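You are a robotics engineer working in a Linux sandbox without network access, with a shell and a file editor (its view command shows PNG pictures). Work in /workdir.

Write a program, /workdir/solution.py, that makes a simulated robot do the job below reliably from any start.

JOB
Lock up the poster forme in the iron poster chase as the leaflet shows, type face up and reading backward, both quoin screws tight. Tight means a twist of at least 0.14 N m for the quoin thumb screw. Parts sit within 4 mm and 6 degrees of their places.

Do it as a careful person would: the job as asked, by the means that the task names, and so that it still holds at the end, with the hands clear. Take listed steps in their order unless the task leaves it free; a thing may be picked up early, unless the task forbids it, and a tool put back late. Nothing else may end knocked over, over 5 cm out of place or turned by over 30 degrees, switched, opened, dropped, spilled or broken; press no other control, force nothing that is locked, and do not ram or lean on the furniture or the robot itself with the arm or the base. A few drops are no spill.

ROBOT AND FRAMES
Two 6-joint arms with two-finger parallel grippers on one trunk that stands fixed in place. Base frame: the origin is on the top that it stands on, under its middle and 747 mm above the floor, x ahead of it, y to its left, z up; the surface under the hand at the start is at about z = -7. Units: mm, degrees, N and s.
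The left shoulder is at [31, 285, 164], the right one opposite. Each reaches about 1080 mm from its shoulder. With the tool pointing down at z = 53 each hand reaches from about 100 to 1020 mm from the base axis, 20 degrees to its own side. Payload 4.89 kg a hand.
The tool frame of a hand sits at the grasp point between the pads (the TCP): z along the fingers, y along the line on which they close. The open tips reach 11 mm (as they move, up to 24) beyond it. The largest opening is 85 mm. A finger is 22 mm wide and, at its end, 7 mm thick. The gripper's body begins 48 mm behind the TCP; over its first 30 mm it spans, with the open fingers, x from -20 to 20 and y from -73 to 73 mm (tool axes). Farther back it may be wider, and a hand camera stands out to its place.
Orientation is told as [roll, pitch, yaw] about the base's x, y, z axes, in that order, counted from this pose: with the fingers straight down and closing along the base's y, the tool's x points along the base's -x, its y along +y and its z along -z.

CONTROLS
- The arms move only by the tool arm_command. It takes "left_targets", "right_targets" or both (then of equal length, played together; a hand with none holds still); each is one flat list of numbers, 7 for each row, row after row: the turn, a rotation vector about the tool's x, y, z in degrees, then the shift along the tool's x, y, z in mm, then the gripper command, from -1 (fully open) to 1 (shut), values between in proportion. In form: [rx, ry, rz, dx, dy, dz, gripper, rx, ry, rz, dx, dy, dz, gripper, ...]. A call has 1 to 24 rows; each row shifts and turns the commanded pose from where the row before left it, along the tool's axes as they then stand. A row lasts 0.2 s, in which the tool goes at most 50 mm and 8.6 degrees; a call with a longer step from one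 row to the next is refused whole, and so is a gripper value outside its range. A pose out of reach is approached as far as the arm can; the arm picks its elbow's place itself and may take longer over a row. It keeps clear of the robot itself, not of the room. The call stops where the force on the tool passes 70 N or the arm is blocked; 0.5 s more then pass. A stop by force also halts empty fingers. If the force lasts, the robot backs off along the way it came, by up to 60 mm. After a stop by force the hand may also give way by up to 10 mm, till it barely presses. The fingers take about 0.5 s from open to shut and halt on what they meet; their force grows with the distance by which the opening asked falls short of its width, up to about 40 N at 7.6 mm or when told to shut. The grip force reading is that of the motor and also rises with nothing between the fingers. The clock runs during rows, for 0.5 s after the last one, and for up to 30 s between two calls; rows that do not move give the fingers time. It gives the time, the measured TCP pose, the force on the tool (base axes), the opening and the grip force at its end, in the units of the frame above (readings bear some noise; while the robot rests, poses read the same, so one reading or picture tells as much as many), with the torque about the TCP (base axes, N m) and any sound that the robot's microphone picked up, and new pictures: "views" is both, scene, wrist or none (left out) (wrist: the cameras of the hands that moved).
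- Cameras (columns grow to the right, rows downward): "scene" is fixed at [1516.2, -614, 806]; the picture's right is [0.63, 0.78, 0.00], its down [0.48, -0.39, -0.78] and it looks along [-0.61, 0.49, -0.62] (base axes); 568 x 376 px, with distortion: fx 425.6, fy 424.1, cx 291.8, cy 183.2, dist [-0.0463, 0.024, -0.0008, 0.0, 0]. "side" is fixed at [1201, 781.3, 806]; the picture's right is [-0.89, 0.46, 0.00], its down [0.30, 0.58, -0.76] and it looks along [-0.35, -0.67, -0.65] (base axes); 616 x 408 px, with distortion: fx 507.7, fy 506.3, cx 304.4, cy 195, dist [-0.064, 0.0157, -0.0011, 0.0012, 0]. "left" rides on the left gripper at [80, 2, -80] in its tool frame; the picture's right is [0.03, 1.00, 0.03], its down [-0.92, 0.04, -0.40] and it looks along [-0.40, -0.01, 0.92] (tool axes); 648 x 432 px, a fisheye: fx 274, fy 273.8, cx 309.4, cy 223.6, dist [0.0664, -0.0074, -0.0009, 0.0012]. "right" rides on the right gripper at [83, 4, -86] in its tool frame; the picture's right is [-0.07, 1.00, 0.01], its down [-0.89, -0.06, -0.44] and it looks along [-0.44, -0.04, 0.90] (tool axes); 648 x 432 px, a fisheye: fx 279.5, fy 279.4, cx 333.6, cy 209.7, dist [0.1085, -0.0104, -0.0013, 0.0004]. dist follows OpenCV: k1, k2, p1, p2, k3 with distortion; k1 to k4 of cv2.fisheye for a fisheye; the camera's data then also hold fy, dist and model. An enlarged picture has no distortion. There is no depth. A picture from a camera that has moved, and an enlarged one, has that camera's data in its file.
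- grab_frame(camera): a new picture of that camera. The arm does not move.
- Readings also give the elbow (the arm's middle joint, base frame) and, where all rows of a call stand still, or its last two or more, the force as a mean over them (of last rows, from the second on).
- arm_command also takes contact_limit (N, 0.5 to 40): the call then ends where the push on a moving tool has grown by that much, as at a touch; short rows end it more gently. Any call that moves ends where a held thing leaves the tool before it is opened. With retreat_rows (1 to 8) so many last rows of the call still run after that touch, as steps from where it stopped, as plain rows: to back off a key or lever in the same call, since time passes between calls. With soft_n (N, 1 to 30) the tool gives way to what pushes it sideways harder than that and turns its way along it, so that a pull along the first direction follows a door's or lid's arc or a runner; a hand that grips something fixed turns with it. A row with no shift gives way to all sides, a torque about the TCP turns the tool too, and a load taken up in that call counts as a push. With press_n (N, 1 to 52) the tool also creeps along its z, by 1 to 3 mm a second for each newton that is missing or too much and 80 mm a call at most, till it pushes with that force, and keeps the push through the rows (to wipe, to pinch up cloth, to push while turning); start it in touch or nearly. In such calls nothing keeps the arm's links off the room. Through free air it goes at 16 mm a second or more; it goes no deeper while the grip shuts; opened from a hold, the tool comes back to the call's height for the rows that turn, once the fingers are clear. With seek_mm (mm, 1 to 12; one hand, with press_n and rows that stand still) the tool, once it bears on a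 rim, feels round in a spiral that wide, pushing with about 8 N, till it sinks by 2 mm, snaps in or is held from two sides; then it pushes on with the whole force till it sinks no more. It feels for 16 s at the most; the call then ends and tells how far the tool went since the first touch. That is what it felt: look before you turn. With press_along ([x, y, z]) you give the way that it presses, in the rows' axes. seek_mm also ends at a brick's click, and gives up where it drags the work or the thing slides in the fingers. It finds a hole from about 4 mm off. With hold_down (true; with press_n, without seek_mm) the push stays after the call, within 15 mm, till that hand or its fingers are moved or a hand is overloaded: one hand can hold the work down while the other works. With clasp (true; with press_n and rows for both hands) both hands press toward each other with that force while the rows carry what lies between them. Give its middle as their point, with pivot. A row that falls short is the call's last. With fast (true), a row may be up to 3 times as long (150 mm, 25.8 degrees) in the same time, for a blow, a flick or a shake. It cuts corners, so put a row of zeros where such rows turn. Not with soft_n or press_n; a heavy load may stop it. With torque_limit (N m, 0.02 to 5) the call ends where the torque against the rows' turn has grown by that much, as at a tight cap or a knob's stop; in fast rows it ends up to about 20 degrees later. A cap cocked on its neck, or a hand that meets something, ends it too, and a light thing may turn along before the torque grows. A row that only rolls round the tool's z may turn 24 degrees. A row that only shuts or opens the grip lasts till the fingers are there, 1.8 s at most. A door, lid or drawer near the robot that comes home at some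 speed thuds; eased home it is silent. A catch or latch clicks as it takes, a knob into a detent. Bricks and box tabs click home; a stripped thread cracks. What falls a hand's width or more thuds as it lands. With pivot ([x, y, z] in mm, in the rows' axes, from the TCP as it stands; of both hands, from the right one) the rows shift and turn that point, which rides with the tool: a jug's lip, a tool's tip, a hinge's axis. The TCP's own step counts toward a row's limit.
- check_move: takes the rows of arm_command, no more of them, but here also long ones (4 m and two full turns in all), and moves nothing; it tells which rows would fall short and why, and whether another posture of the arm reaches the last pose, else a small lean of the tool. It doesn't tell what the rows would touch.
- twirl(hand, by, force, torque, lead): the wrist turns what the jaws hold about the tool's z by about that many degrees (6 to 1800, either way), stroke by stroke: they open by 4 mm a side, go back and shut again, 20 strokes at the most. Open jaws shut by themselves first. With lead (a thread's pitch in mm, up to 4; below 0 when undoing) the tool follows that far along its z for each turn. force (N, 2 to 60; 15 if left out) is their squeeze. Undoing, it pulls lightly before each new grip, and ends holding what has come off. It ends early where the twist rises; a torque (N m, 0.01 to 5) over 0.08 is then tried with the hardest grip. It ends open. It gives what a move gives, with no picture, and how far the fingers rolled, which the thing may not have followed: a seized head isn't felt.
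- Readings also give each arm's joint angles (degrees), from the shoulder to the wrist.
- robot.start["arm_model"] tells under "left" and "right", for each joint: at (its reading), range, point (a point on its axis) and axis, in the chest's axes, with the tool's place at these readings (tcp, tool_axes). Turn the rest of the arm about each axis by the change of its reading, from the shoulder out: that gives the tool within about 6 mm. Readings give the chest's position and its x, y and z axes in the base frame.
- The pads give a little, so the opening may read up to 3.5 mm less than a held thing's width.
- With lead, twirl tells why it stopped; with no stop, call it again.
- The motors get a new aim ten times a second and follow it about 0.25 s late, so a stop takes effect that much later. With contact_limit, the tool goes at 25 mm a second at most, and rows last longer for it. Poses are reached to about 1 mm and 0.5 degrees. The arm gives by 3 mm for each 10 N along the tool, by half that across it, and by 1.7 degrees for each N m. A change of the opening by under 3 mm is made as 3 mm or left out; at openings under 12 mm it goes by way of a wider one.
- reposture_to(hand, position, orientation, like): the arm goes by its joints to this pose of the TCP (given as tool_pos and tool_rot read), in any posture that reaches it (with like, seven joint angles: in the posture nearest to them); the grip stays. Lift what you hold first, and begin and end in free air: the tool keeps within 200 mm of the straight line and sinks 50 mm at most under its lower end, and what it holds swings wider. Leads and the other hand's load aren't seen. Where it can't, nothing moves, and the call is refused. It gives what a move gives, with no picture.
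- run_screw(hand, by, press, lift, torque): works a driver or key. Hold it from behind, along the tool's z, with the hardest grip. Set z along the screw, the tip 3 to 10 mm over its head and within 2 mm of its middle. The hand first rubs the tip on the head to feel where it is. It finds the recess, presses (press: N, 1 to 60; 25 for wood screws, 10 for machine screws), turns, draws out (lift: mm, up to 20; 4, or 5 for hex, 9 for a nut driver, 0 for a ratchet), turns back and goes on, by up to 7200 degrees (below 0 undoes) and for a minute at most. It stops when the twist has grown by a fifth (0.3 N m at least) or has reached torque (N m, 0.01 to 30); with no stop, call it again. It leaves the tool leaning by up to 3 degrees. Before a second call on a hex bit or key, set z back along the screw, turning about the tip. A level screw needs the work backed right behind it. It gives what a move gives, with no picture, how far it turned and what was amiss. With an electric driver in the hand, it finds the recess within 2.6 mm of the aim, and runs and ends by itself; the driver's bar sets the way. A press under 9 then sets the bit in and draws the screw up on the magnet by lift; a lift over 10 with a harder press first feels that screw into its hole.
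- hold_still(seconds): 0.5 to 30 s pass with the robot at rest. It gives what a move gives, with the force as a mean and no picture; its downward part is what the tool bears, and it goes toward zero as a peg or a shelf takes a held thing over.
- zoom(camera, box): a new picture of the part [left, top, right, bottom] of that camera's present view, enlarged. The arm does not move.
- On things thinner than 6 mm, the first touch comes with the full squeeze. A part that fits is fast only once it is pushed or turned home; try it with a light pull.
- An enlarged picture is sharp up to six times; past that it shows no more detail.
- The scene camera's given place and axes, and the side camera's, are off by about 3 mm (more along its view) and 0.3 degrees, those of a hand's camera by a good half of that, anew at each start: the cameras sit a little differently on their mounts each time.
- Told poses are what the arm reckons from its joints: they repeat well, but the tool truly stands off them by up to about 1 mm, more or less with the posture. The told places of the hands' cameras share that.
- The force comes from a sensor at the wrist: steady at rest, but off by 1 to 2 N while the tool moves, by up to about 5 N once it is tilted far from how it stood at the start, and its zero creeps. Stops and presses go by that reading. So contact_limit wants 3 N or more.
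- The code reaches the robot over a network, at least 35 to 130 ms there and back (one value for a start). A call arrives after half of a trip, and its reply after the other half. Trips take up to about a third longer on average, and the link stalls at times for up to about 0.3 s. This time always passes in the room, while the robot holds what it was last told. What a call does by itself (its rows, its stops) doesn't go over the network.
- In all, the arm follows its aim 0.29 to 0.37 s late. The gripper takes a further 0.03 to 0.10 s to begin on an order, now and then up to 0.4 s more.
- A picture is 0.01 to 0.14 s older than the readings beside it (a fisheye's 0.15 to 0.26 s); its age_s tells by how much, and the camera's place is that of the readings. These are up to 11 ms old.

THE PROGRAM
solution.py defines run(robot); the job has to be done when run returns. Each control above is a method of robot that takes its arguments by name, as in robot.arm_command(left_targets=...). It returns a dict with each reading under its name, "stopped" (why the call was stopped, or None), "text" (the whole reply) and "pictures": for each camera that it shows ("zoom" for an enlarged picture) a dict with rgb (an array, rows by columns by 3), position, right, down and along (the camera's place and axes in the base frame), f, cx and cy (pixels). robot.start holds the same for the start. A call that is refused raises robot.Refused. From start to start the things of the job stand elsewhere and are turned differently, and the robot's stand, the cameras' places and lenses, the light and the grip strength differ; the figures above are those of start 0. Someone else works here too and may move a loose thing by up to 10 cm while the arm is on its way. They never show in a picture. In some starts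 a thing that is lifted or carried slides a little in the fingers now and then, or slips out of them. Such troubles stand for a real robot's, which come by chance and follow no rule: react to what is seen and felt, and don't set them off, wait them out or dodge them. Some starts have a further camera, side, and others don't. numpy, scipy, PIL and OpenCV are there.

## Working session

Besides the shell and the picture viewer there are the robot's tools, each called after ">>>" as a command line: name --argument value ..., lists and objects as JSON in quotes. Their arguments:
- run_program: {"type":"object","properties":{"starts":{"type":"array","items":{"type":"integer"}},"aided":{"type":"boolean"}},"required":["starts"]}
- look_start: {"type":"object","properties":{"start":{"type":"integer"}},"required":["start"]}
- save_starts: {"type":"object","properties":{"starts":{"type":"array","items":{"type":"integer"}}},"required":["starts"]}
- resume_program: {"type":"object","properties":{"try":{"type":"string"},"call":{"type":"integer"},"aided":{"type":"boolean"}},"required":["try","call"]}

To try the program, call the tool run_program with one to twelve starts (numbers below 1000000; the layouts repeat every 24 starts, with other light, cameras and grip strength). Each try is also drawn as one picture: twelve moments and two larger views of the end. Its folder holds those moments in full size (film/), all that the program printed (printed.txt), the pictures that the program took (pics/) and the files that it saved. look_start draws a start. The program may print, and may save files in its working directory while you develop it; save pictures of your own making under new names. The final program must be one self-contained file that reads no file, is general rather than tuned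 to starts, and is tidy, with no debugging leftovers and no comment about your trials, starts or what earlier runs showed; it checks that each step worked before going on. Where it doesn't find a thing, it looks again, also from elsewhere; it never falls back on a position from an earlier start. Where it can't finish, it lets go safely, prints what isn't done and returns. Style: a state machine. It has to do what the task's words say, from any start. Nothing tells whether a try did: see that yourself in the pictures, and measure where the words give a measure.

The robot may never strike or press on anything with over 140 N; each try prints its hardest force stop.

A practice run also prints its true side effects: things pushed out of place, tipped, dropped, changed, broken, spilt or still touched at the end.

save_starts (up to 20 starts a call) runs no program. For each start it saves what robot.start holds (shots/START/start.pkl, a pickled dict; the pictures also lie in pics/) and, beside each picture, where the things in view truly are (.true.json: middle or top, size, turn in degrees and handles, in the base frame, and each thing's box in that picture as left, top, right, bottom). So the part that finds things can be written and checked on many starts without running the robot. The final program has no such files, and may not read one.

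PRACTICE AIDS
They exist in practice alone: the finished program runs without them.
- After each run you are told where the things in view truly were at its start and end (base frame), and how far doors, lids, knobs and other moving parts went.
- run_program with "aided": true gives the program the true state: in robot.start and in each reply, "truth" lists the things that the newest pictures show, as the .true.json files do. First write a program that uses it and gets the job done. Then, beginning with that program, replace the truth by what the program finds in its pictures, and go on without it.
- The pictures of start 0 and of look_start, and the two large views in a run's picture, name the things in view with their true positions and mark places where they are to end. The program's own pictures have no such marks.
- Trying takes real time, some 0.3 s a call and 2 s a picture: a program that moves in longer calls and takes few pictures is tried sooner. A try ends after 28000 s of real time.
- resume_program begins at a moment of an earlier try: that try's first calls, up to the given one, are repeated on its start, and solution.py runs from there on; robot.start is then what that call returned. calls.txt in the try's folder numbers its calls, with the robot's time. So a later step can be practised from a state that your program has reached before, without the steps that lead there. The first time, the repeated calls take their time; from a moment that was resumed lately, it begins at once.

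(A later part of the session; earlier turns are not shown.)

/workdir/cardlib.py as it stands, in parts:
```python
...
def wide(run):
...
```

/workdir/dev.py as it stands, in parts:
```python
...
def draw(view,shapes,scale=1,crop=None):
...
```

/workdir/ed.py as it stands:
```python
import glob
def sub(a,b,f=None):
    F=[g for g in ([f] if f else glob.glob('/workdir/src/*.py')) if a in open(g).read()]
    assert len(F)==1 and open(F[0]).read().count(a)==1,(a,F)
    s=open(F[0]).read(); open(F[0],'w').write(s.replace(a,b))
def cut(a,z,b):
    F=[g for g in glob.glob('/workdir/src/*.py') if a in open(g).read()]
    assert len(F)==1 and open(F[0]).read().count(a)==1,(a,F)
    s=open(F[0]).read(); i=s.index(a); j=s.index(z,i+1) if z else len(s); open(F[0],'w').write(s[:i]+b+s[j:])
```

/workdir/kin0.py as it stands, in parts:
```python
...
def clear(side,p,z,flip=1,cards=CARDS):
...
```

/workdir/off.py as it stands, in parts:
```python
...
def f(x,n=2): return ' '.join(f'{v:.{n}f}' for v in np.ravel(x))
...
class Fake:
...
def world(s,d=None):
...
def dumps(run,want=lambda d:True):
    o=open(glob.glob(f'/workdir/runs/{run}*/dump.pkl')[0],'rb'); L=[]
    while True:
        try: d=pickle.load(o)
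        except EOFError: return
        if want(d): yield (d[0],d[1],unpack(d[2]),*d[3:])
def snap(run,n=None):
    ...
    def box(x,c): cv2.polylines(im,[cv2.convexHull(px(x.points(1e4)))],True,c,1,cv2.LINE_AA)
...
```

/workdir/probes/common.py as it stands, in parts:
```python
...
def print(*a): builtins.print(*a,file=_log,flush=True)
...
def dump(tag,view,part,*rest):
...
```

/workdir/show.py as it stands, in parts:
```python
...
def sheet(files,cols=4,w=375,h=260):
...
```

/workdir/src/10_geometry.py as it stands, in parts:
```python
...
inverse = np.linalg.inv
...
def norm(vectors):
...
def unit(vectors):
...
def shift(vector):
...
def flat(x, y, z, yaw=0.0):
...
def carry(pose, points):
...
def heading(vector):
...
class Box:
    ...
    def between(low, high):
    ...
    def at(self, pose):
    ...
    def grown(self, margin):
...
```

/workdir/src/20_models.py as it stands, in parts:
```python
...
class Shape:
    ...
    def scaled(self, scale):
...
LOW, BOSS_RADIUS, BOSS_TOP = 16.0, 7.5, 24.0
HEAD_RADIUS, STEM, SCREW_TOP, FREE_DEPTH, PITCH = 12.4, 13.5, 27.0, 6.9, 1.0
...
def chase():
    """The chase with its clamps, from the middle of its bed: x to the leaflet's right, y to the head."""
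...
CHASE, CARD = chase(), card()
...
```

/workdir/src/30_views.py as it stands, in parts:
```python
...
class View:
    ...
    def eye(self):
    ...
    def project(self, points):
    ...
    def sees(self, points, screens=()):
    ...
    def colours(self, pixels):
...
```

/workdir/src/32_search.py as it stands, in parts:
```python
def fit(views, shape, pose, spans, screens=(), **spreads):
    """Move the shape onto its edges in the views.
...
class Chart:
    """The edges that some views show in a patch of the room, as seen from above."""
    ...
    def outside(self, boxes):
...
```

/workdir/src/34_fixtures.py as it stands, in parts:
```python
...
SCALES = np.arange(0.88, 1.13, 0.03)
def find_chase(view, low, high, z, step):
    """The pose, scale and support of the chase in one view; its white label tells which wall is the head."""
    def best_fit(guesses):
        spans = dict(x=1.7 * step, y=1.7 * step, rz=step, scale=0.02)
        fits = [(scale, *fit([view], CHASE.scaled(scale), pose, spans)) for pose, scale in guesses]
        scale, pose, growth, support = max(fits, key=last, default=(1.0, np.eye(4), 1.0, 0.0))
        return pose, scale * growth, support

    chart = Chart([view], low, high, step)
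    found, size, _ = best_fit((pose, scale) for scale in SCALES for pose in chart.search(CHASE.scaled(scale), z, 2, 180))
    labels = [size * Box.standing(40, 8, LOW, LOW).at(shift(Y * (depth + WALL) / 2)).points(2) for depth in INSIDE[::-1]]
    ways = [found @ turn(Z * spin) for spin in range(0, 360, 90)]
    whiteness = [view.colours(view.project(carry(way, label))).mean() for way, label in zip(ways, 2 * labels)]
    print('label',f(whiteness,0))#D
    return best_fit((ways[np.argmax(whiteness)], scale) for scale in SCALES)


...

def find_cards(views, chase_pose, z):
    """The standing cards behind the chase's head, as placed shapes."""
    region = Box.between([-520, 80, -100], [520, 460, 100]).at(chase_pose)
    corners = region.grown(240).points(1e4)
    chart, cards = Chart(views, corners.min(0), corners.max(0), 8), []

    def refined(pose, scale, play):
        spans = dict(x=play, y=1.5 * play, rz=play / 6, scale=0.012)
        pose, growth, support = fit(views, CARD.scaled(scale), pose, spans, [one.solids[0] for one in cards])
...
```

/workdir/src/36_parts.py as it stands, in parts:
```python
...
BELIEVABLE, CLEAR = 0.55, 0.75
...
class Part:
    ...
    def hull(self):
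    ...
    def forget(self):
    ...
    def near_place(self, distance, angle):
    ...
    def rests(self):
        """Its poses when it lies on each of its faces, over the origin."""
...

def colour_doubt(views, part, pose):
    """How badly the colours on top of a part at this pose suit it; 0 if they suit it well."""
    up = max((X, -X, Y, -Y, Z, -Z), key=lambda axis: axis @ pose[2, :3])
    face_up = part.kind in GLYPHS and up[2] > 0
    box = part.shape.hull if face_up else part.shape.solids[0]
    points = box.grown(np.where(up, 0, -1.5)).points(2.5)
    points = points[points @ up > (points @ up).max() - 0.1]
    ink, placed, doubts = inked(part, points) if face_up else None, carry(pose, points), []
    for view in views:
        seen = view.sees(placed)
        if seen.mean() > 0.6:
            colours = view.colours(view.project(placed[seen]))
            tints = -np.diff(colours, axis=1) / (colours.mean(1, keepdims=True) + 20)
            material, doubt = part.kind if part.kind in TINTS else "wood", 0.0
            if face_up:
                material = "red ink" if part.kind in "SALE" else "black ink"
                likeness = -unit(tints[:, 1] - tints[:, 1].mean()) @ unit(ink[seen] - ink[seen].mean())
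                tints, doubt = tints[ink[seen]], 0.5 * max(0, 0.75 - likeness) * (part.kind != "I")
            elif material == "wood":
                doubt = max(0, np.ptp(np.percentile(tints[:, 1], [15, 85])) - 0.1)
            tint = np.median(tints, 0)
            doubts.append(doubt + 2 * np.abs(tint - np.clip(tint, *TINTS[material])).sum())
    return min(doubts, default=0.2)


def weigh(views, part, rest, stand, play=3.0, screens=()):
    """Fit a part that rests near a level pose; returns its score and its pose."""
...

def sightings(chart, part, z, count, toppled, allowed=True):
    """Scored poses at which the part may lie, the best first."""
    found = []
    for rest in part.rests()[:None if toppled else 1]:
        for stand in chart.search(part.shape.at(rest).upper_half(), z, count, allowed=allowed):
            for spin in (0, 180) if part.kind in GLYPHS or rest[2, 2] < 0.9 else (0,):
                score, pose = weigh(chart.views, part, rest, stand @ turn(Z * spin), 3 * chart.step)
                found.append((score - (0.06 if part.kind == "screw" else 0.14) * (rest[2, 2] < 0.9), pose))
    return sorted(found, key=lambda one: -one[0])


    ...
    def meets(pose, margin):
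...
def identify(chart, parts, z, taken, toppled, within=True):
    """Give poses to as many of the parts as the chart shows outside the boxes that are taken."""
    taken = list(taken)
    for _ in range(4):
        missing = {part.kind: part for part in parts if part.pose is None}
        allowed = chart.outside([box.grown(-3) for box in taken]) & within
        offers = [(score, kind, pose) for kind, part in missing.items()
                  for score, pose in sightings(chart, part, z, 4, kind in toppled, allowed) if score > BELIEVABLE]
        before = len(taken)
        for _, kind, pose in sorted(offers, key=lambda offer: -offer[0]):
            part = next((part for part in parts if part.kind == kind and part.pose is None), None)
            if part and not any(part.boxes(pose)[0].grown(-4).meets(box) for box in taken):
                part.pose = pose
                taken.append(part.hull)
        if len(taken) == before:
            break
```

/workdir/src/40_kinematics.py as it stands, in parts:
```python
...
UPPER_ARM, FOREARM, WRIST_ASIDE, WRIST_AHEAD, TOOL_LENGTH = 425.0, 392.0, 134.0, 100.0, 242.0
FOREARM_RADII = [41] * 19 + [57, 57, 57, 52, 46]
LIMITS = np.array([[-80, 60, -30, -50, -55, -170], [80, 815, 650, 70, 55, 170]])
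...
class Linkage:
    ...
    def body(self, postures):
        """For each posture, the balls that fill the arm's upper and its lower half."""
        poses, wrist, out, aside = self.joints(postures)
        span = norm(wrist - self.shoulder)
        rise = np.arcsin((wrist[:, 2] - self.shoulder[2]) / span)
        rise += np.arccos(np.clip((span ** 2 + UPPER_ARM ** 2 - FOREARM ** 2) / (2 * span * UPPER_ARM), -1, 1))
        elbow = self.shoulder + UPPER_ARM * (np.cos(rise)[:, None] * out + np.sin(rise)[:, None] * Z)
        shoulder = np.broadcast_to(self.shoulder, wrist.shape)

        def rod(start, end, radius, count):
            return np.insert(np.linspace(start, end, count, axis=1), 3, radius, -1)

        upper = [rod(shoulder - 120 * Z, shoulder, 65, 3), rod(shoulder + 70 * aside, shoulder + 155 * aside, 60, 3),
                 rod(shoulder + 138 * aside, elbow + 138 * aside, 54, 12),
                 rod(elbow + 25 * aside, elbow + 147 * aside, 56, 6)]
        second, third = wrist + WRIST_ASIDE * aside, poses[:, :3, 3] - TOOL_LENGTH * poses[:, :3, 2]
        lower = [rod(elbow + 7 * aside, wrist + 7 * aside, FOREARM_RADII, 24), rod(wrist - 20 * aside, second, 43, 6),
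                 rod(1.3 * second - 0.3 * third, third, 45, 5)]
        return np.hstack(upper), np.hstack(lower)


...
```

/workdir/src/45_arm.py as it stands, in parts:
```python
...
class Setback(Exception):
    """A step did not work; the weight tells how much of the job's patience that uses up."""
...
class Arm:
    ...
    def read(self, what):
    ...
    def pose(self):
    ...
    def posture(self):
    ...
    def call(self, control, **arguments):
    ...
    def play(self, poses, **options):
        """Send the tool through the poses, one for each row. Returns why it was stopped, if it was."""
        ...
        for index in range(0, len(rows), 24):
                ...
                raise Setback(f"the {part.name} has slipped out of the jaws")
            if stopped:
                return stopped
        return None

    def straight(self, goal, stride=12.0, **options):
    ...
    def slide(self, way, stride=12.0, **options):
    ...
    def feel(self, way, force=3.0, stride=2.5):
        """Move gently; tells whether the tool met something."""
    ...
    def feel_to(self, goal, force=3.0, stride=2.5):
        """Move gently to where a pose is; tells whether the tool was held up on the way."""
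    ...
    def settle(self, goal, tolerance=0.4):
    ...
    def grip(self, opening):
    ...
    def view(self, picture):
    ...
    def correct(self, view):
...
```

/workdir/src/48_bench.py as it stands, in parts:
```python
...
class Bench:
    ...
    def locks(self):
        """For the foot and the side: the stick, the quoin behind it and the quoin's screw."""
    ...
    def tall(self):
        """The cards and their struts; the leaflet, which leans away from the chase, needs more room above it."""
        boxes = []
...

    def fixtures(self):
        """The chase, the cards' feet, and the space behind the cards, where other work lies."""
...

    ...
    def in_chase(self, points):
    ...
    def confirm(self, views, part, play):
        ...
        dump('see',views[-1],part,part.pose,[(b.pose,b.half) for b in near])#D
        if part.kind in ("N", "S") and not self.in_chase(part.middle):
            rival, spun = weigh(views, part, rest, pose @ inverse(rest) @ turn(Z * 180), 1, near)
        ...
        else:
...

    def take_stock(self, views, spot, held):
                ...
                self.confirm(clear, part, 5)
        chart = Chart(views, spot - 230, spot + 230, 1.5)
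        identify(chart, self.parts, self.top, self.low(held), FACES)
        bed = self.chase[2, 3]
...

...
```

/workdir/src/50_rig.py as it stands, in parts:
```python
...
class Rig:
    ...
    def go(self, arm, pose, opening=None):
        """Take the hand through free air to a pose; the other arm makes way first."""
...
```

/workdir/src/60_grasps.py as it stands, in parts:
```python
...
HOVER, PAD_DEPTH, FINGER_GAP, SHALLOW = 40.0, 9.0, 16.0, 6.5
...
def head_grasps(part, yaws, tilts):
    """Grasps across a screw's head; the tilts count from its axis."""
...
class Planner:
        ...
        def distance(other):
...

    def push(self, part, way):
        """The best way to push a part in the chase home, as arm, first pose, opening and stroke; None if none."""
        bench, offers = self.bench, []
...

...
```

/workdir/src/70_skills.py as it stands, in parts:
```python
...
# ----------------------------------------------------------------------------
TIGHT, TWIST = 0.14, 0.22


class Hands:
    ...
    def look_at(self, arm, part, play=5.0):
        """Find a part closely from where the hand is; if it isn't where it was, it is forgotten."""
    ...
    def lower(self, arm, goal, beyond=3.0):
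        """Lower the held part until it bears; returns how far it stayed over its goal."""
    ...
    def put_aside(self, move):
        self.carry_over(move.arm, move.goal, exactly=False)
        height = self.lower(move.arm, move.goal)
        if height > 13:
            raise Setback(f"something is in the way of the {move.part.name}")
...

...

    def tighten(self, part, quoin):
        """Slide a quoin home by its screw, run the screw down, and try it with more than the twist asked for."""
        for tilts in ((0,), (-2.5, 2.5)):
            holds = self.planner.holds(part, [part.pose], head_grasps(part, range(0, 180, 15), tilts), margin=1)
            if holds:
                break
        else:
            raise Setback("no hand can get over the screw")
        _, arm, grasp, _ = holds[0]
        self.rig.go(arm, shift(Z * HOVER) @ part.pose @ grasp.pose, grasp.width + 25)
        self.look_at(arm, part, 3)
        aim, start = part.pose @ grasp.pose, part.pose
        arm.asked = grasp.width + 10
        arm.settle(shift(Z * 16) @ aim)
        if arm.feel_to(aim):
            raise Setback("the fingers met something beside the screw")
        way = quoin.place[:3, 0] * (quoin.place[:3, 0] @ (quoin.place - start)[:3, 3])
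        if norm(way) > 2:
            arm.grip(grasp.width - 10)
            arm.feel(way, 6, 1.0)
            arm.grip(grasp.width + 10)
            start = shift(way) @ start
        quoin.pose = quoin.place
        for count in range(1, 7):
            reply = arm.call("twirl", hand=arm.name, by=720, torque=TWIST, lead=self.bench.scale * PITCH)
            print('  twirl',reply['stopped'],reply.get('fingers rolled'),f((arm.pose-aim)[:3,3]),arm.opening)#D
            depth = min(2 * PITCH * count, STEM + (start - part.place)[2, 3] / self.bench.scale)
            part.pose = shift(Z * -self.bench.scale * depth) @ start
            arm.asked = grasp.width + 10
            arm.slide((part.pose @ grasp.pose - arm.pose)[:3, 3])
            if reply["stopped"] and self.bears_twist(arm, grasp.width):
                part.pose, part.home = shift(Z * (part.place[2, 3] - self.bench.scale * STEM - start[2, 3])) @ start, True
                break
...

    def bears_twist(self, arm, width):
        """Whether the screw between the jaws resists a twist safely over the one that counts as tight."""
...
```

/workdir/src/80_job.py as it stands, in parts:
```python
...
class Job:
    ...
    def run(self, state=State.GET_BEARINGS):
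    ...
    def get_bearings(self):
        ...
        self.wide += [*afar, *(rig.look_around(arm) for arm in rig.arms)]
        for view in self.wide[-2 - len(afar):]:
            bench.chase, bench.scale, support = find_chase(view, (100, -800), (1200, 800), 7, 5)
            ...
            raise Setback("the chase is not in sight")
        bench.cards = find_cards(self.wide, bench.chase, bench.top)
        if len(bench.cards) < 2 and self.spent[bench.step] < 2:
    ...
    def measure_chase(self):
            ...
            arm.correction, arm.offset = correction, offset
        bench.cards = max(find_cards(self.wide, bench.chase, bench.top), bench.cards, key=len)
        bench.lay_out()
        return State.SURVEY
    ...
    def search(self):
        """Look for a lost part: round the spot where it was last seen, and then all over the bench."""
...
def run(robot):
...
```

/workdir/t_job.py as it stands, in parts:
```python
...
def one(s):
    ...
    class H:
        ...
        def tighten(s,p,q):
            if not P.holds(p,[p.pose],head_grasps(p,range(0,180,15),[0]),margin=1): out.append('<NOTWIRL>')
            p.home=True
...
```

View /workdir/v/a.png

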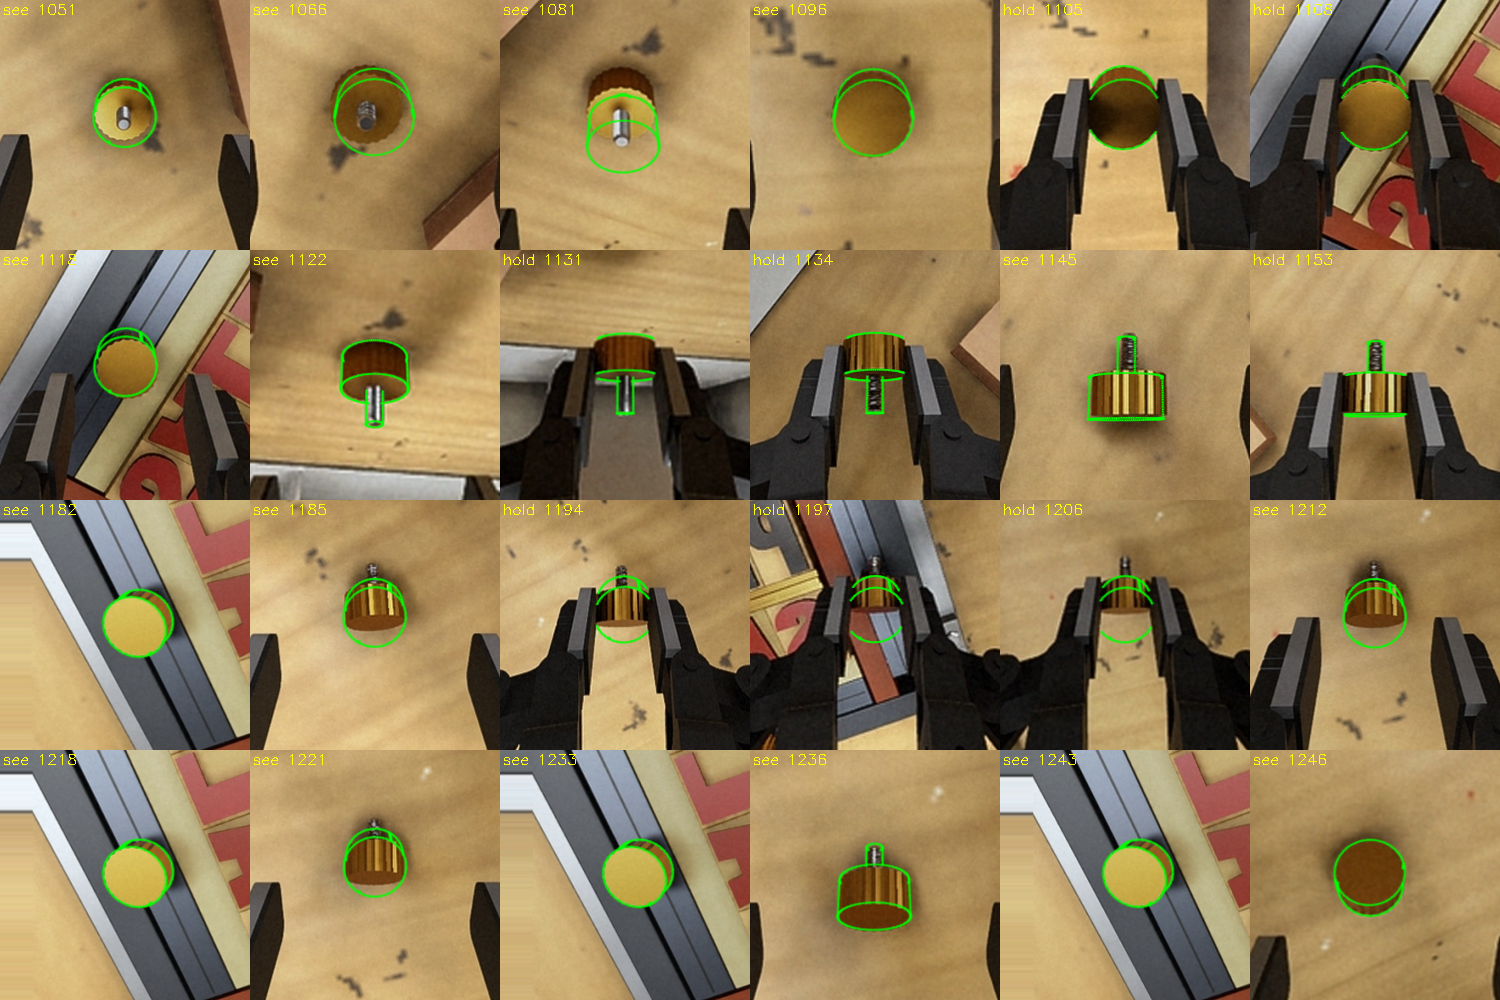

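```bash
cd /workdir && export OMP_NUM_THREADS=1 OPENBLAS_NUM_THREADS=1 && grep -n "def hides" -A14 src/10_geometry.py; cat > e.py <<'EOF'
from ed import *
sub('''def colour_doubt(views, part, pose):''','''def stem_doubt(view, part, pose):
    """How far a view shows a screw's stem on the wrong side of its head, or none on the right side."""
    head, doubt = part.shape.solids[0].at(pose), 0.0
    centre, axis = head.pose[:3, 3], head.pose[:3, 2]
    aside = 6 * unit(np.cross(axis + 1e-3, view.eye - centre))
    for side in (1, -1)[:1 + (axis[2] < 0.9)]:
        points = centre + side * np.outer(head.half[2] + np.linspace(3, 12, 10), axis)
        points = points[view.sees(points, [box.grown(1).at(pose) for box in part.shape.solids[:-1]])]
        if len(points) > 3:
            strips = [np.vstack([points + (lane + k) * aside for k in (-0.2, 0, 0.2)]) for lane in (0, -1, 1)]
            stem, *flanks = (np.log(view.colours(view.project(strip)) + 40).mean(0) for strip in strips)
            shown = np.clip(min(norm(stem - flank - 0.7 * np.mean(stem - flank)) for flank in flanks) / 0.1 - 0.5, 0, 1)
            doubt += 0.3 * (shown if side > 0 else 1 - shown)
    return doubt


def colour_doubt(views, part, pose):''')
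sub('''            tint = np.median(tints, 0)
''','''            elif material == "screw":
                doubt = stem_doubt(view, part, pose)
            tint = np.median(tints, 0)
''')
sub('''def sightings(chart''','''def weigh_screw(views, part, pose, z, screens=()):
    """The score and the pose of the likeliest way for a screw to lie, if its head shows where this pose has it."""
    head, found = part.shape.solids[0].pose[:3, 3], []
    ray = carry(pose, head) - np.mean([view.eye for view in views], 0)
    for rest in part.rests():
        for yaw in range(0, 360, 20 if abs(rest[2, 2]) < 0.9 else 360):
            lying = carry(flat(0, 0, z, yaw) @ rest, head) - carry(pose, head)
            found.append(weigh(views, part, rest, flat(*(ray * lying[2] / ray[2] - lying)[:2], z, yaw), 4, screens))
    return max(found, key=first)


def sightings(chart''')
EOF
python e.py; cat > t_scr.py <<'EOF'
from off import *
import show,off
from multiprocessing import Pool
cv2.setNumThreads(1)
def one(run):
    b=world(int(run.split('start')[1]),snap(run)).bench; out=[]; p=b.parts[15]
    for d in dumps(run,lambda d:d[0]=='see' and d[3]=='screw'):
        v,T=d[2],d[4]; near=[Box(*x) for x in d[5]]; p.pose=T; rest=p.rest
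        s0,T0=weigh([v],p,rest,T@inverse(rest),5,near); t=time.time()
        s1,T1=weigh_screw([v],p,T0,(T@inverse(rest))[2,3],near); t=time.time()-t
        uv=v.project(p.shape.hull.at(T).grown(16).points(1e3)); c=(uv.min(0)+uv.max(0))/2; h=np.ptp(uv,axis=0).max()/2; k=90/h
        im=cv2.getRectSubPix(draw(v,[(p.shape,T1)],k),(180,180),tuple(map(float,c*k)))
        cv2.putText(im,f'{run[9:]}:{d[1]} {s0:.2f}>{s1:.2f}',(2,14),0,.45,(0,255,255),1); cv2.putText(im,f'{T0[2,2]:.1f}>{T1[2,2]:.1f} d{stem_doubt(v,p,T0):.2f} {stem_doubt(v,p,T1):.2f}',(2,174),0,.45,(0,255,255),1)
        out.append((bool(b.in_chase(T[:3,3])),T0[:3,2]@T1[:3,2]<.9,s0,s1,stem_doubt(v,p,T0),im,t,T1[2,2]))
    return out
R=[os.path.basename(d) for d in sorted(glob.glob('runs/0*')) if d[5:8]>'025' and os.path.exists(d+'/dump.pkl')]
with Pool(2) as P: O=sum(P.map(one,R,1),[])
print(len(O),'time',np.mean([o[6] for o in O]))
for inside in (0,1): 
    K=[o for o in O if o[0]==inside]; print(inside,len(K),'changed',sum(o[1] for o in K),'pct',np.percentile([o[2] for o in K],[1,5,20,50])*100,'doubt',sum(o[4]>.03 for o in K))
L=[o[5] for o in O if (o[1] and o[3]>o[2]+.02) or o[4]>.03 or o[7]<.9]; print(len(L))
show.sheet(L[:56],8,180,180)
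EOF
python t_scr.py
```

```text
110:    def hides(self, eye, points):
111-        """Which points are out of sight of the eye behind the box."""
112-        local = inverse(self.pose)
113-        start = carry(local, points)
114-        ray = carry(local, eye) - start + 1e-9
115-        one, other = (-self.half + 0.05 - start) / ray, (self.half - 0.05 - start) / ray
116-        enter, leave = np.minimum(one, other).max(-1), np.maximum(one, other).min(-1)
117-        return (enter < leave) & (leave > 0) & (enter < 1)
118-
119-    def points(self, spacing):
120-        axes = [np.linspace(-h, h, int(np.ceil(2 * h / spacing)) + 1) for h in self.half]
121-        return carry(self.pose, lattice(*axes).reshape(-1, 3))
122-
123-    def edges(self):
124-        corners = self.points(3 * self.half.max())
566 time 0.48437573294757535
0 281 changed 17 pct [21.9 44.4 60.4 73.4] doubt 121
1 285 changed 16 pct [38.1 59.  79.6 84.5] doubt 87
251
```

View /workdir/v/a.png

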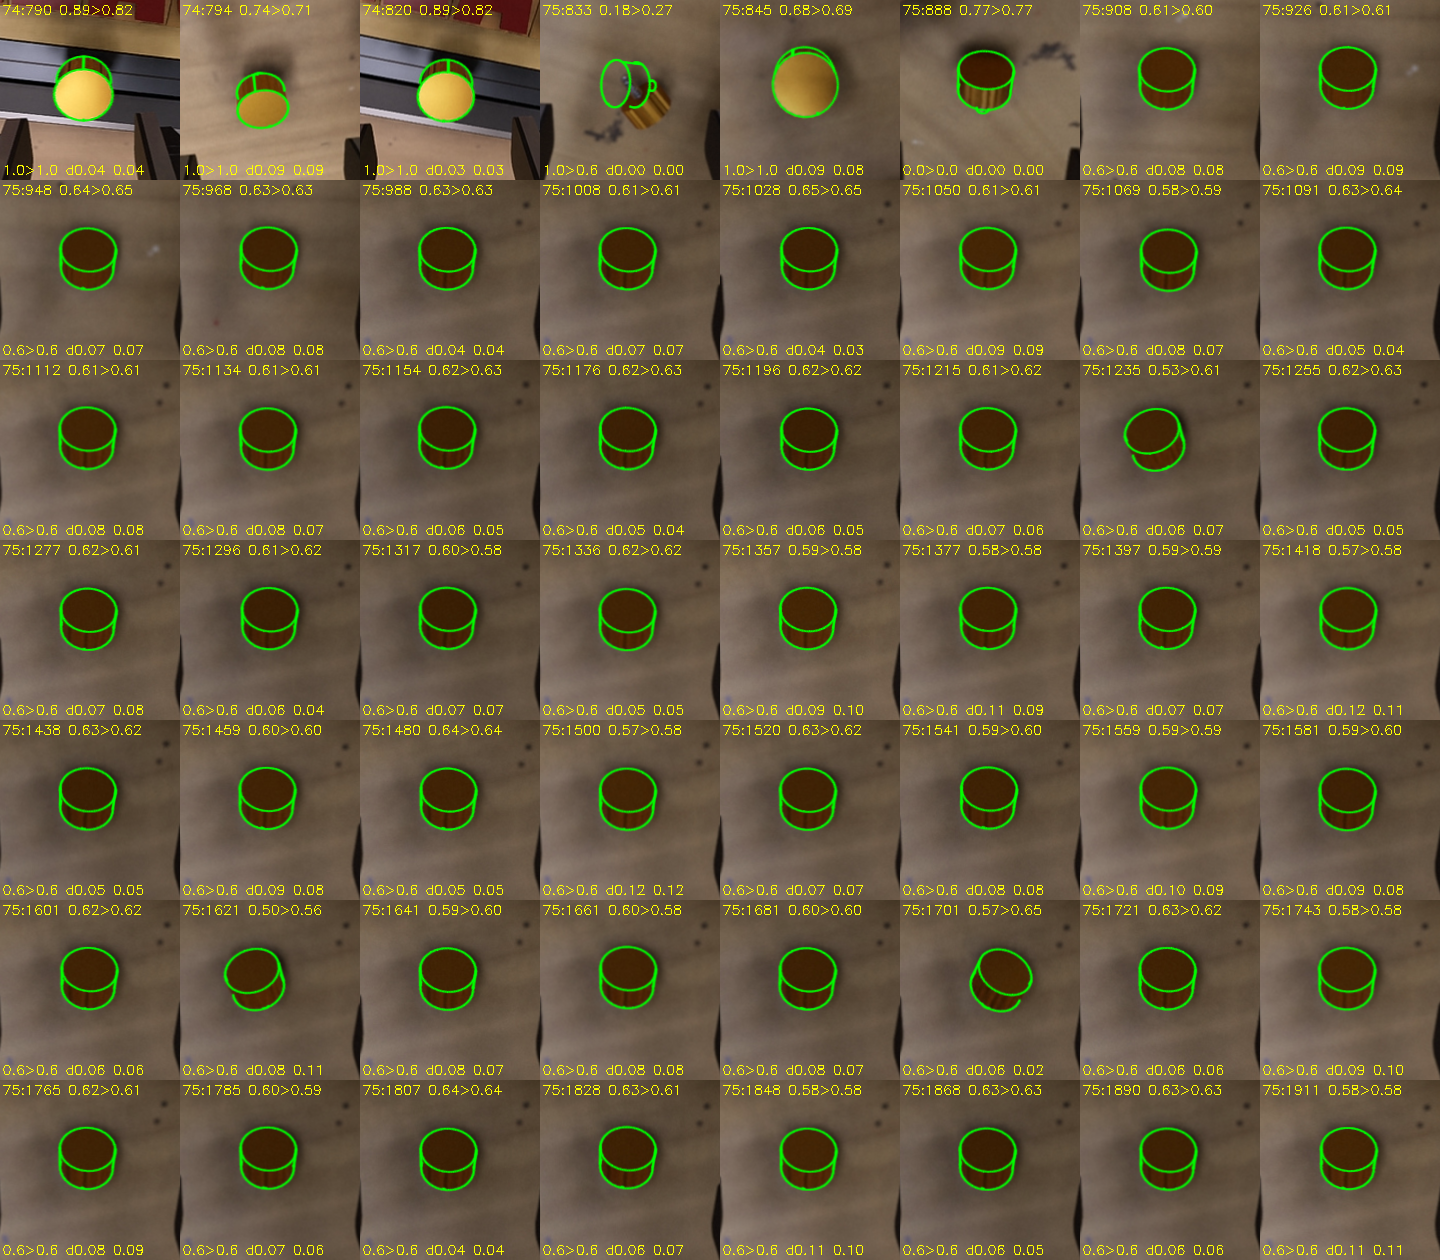

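```bash
cd /workdir && export OMP_NUM_THREADS=1 OPENBLAS_NUM_THREADS=1 && cat > e.py <<'EOF'
from ed import *
cut('''            strips = [np.vstack''','''    return doubt

''','''            lanes = [points + np.multiply.outer(lane + np.array([[-0.2], [0], [0.2]]), aside) for lane in (0, -1, 1)]
            stem, *flanks = (np.log(view.colours(view.project(lane)) + 40).mean(0) for lane in lanes)
            left, right = (stem - flank - 0.7 * (stem - flank).mean(1, keepdims=True) for flank in flanks)
            shown = np.clip(np.median((left * right).sum(1)) / 0.02 - 0.3, 0, 1)
            RAW.append((side,np.median((left * right).sum(1))))#D
            doubt += 0.3 * (shown if side > 0 else 1 - shown)
''')
EOF
python e.py; python - <<'EOF'
s=open('t_scr.py').read()
s=s.replace("import show,off","import show,off\noff.RAW=[]").replace("and d[3]=='screw'","and d[3]=='screw' and not(run=='026_start75' and d[1]>930)")
s=s.replace("cv2.putText(im,f'{T0[2,2]:.1f}>{T1[2,2]:.1f} d{stem_doubt(v,p,T0):.2f} {stem_doubt(v,p,T1):.2f}'","off.RAW.clear(); stem_doubt(v,p,T1); cv2.putText(im,f'{T0[2,2]:.1f}>{T1[2,2]:.1f} '+' '.join(f'{\"ox\"[a>0]}{1000*c:.0f}' for a,c in off.RAW)")
s=s.replace("show.sheet(L[:56],8,180,180)","k=int(sys.argv[1]); show.sheet(L[k:k+56],8,180,180); pickle.dump(L,open('v/L.pkl','wb'))")
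open('t_scr.py','w').write(s)
EOF
python t_scr.py 0
```

```text
485 time 0.4817878452772947
0 200 changed 20 pct [18.3 38.1 71.3 79.8] doubt 17
1 285 changed 14 pct [43.  68.7 80.9 86.5] doubt 11
76
```

View /workdir/v/a.png

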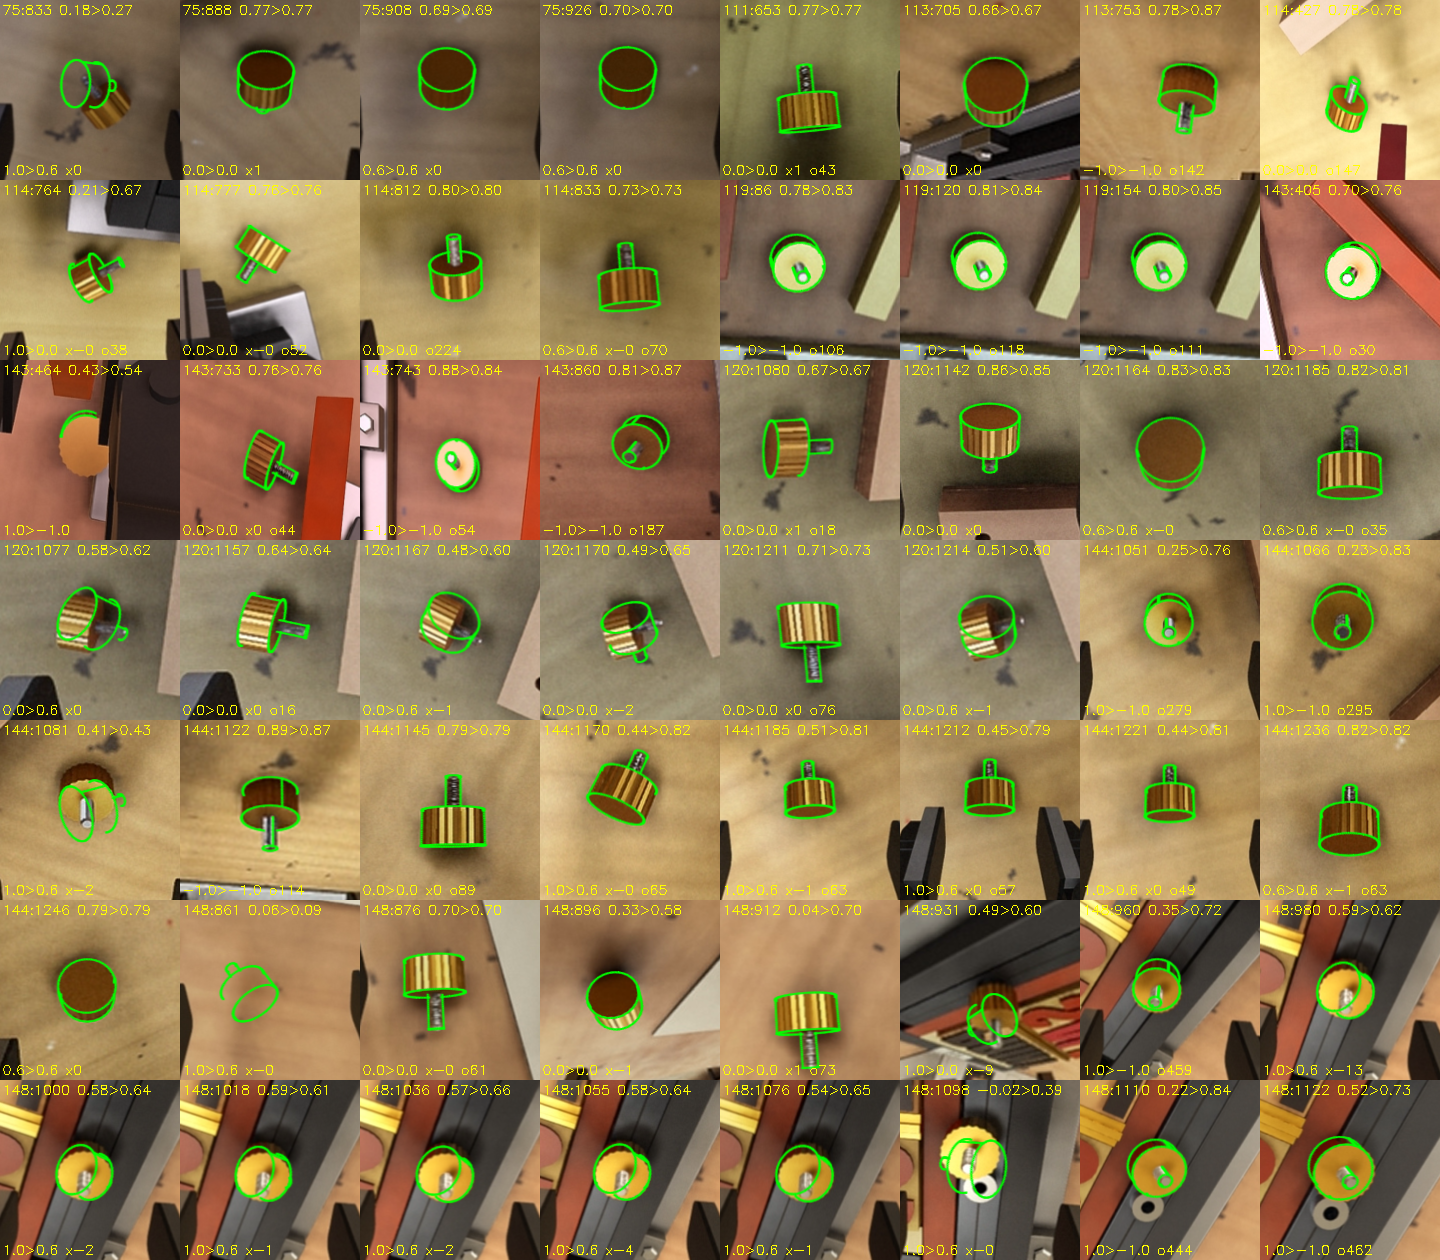

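```bash
cd /workdir && export OMP_NUM_THREADS=1 OPENBLAS_NUM_THREADS=1 && cat > e.py <<'EOF'
from ed import *
# screws
sub('''            shown = np.clip(np.median((left * right).sum(1)) / 0.02 - 0.3, 0, 1)
            RAW.append((side,np.median((left * right).sum(1))))#D
            doubt += 0.3 * (shown if side > 0 else 1 - shown)
''','''            shown = np.clip(np.median((left * right).sum(1)) / 0.014 - 0.3, 0, 1)
            doubt += 0.5 * shown if side > 0 else 0.25 * (1 - shown)
''')
sub('''                part.pose = pose
                taken.append(part.hull)''','''                part.pose = weigh_screw(chart.views, part, pose, z)[1] if kind == "screw" else pose
                taken.append(part.hull)''')
sub('''        if part.kind in ("N", "S") and not''','''        if part.kind == "screw" and not part.near_place(20, 3):
            rival, tipped = weigh_screw(views, part, pose, (pose @ inverse(rest))[2, 3], near)
            if rival > max(score + 0.07, CLEAR - 0.09):
                score, pose = rival, tipped
        if part.kind in ("N", "S") and not''')
sub('''        chart = Chart(views, spot - 230, spot + 230, 1.5)
''','''        for _, quoin, screw in self.locks():
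            if screw.pose is None and quoin.near_place(15, 6):
                seats = (quoin.pose @ shift(Z * self.scale * (BOSS_TOP - depth)) for depth in (FREE_DEPTH, 10, STEM))
                score, pose = max((weigh(views, screw, np.eye(4), seat) for seat in seats), key=first)
                screw.pose = pose if score > CLEAR else None
        chart = Chart(views, spot - 230, spot + 230, 1.5)
''')
sub("height = self.lower(move.arm, move.goal)\n","height = self.lower(move.arm, move.goal, 9)\n")
cut('    def tighten(self, part, quoin):','    def bears_twist(','''    def tighten(self, part, quoin):
        """Slide a quoin home by its screw, run the screw down, and try it with more than the twist asked for."""
        pitch, lowest = self.bench.scale * PITCH, part.place[2, 3] - self.bench.scale * STEM
        arm, grasp = self.planner.turning_hold(part, flat(*quoin.place[:2, 3], lowest, heading(part.pose[:, 0])))
        self.rig.go(arm, shift(Z * HOVER) @ part.pose @ grasp.pose, grasp.width + 25)
        self.look_at(arm, part, 3)
        arm.asked = grasp.width + 10
        arm.settle(shift(Z * 16) @ part.pose @ grasp.pose)
        if arm.feel_to(part.pose @ grasp.pose):
            raise Setback("the fingers met something beside the screw")
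        way = quoin.place[:3, 0] * (quoin.place[:3, 0] @ (quoin.place - part.pose)[:3, 3])
        if norm(way) > 2:
            arm.grip(grasp.width - 10)
            arm.feel(way, 6, 1.0)
            arm.grip(grasp.width + 10)
            part.pose = shift(way) @ part.pose
        quoin.pose = quoin.place
        for _ in range(16):
            stopped = arm.call("twirl", hand=arm.name, by=TWIRL, torque=TWIST, lead=pitch)["stopped"]
            print('  twirl',stopped and stopped[:20],arm.readings.get('fingers rolled'),f((arm.pose-part.pose@grasp.pose)[:3,3]),f(arm.posture[3:5]),arm.opening)#D
            part.pose = shift(Z * max(-pitch * TWIRL / 360, lowest - part.pose[2, 3])) @ part.pose
            arm.grip(grasp.width + 10)
            arm.settle(part.pose @ grasp.pose, 0.8)
            if stopped and self.bears_twist(arm, grasp.width):
                part.pose, part.home = shift(Z * (lowest - part.pose[2, 3])) @ part.pose, True
                break
        arm.slide(Z * HOVER)
        if not part.home:
            part.forget()
            raise Setback("the screw does not come tight")

''')
sub("TIGHT, TWIST = 0.14, 0.22\n","TIGHT, TWIST = 0.14, 0.22\nTWIRL = 240  # degrees, after which the hand is set over the screw anew\n")
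sub('''    def push(self, part, way):
        """The best''','''    def turning_hold(self, screw, pose):
        """The arm and the grasp with which a screw can be run down to this pose, as nearly along it as can be."""
        for margin, tilt in ((2, 0), (2, 2), (2, 4), (-4, 4)):
            holds = self.holds(screw, [pose], head_grasps(screw, range(0, 180, 15), {-tilt, tilt}), margin=margin)
            if holds:
                return holds[0][1:3]
        raise Setback("no hand can get over the screw", 7)

    def push(self, part, way):
        """The best''')
# chase and cards
sub('''    print('label',f(whiteness,0))#D
    return best_fit((ways[np.argmax(whiteness)], scale) for scale in SCALES)
''','''    heads = [way for way, white in zip(ways, whiteness) if white > sorted(whiteness)[-2] + 35]
    return best_fit(itertools.product(heads, SCALES))
''')
cut('''        for view in self.wide[-2 - len(afar):]:''','''        bench.cards = find_cards(self.wide''','''        sights = [find_chase(view, (100, -800), (1200, 800), 7, 5) for view in self.wide[-2 - len(afar):]]
        bench.chase, bench.scale, support = max(sights, key=last)
        print('chase',f([s[2] for s in sights],2))#D
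        if support < 0.7:
            raise Setback("the chase is not in sight")
''')
sub('''        bench.cards = max(find_cards(self.wide, bench.chase, bench.top), bench.cards, key=len)
''','''        exact = [view for view in self.wide if view.arm]
        for view in exact:
            view.arm.correct(view)
        bench.cards = max(find_cards(self.wide, bench.chase, bench.top, exact), bench.cards, key=len)
''')
cut('def find_cards(',None,'''def find_cards(views, chase_pose, z, exact=()):
    """The standing cards behind the chase's head, as placed shapes; the exact views have the last word."""
    region = Box.between([-520, 80, -100], [520, 460, 100]).at(chase_pose)
    corners = region.grown(240).points(1e4)
    chart, cards = Chart(views, corners.min(0), corners.max(0), 8), []

    def refined(pose, scale, play, witnesses=views):
        spans = dict(x=play, y=1.5 * play, rz=play / 6, scale=0.012)
        pose, growth, support = fit(witnesses, CARD.scaled(scale), pose, spans, [one.solids[0] for one in cards])
        return pose, scale * growth, support

    def judged(pose, scale):
        """The cameras disagree a little, so each view bears the card out by itself."""
        pose, scale, _ = refined(pose, scale, 3)
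        screens, spans = [one.solids[0] for one in cards], dict(x=2, y=2, z=2, rz=0.3)
        return pose, scale, np.mean([fit([view], CARD.scaled(scale), pose, spans, screens)[2] for view in views])

    while len(cards) < 2:
        feet = [CHASE.solids[-1].at(chase_pose), *(one.solids[1] for one in cards)]
        feet = [foot.grown([-15, -15, 3]) for foot in feet]
        allowed = (region.distance(chart.points(z)) < 0) & chart.outside([foot.grown(30) for foot in feet])
        tries = [refined(pose, scale, 10) for scale in np.arange(0.9, 1.11, 0.025)
                 for pose in chart.search(CARD.scaled(scale), z, 6, allowed=allowed)
                 if not any(CARD.solids[1].grown([-25, -25, 0]).at(pose).meets(foot) for foot in feet)]
        tries = [judged(*refined(pose, scale, 4)[:2]) for pose, scale, _ in sorted(tries, key=last)[-10:]]
        pose, scale, support = max(tries, key=last, default=(None, None, 0.0))
        if support < 0.48:
            break
        was=pose#D
        for play in (6, 4, 2) if exact else ():
            pose, scale, _ = refined(pose, scale, play, exact)
        print('card',f([support,scale],3),f((pose-was)[:2,3]),f(carry(inverse(chase_pose),pose[:3,3])))#D
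        cards.append(CARD.scaled(scale).at(pose))
    return cards


''')
cut('''        """The cards and their struts;''','''    def fixtures(''','''        """The cards, with room at their sides, and their struts; the leaflet needs room above it too."""
        boxes = []
        for face, _, *struts in (one.solids for one in self.cards):
            extra = 13.5 * Z * (face.pose[:3, 2] @ self.chase[:3, 1] > 0)
            boxes += [Box(face.pose @ shift(extra), face.half + extra + 12 * Y), *struts]
        return boxes

''')
sub('''        span = norm(wrist - self.shoulder)
        rise = np.arcsin((wrist[:, 2] - self.shoulder[2]) / span)
''','''        span = norm(wrist - self.shoulder) + OVERSHOOT
        rise = np.arcsin((wrist[:, 2] - self.shoulder[2]) / span)
''')
sub("FOREARM_RADII = [41]","OVERSHOOT = 1.5  # near full stretch, so much more reach lowers the elbow a good deal\nFOREARM_RADII = [41]")
sub("third, 45, 5)]","third, [47, 45, 45, 45, 45], 5)]")
sub('''            if stopped:
                return stopped
        return None
''','''            if stopped and "blocked" in stopped:
                raise Setback(f"the {self.name} arm was blocked", 5)
            if stopped:
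                return stopped
        return None
''')
EOF
python e.py; sed -i "s/if not P.holds(p,\[p.pose\],head_grasps(p,range(0,180,15),\[0\]),margin=1): out.append('<NOTWIRL>')/a,g=P.turning_hold(p,p.place@shift(-13.5*Z)); out.extend([f'<tilt {g.cost}>']*(g.cost>0))/" t_job.py; grep -c turning_hold t_job.py; grep -h "blocked" runs/0*/calls2.txt | sed 's/.*stopped/stopped/' | sed 's/row [0-9]*//' | cut -c1-110 | sort | uniq -c; (time python t_job.py) 2>&1 | awk '{s=$1" "$2" "$3; for(i=4;i<=NF;i++) if ($i ~ /^</) s=s" "$i" "$(i+1)" "$(i+2)" "$(i+3); print s, NF}' | tr '\n' ';'
```

```text
1
     15 stopped in  (left hand): the arm was blocked (forearm on something outside); the commanded pose is now the mea
     11 stopped in  (right hand): the arm was blocked (forearm on something outside); the commanded pose is now the me
      1 stopped in  (right hand): the arm was blocked; the commanded pose is now the measured one
Still running in the background as job /tmp/bash_jobs.1000/281771e9e2ff (pid 10688).
```

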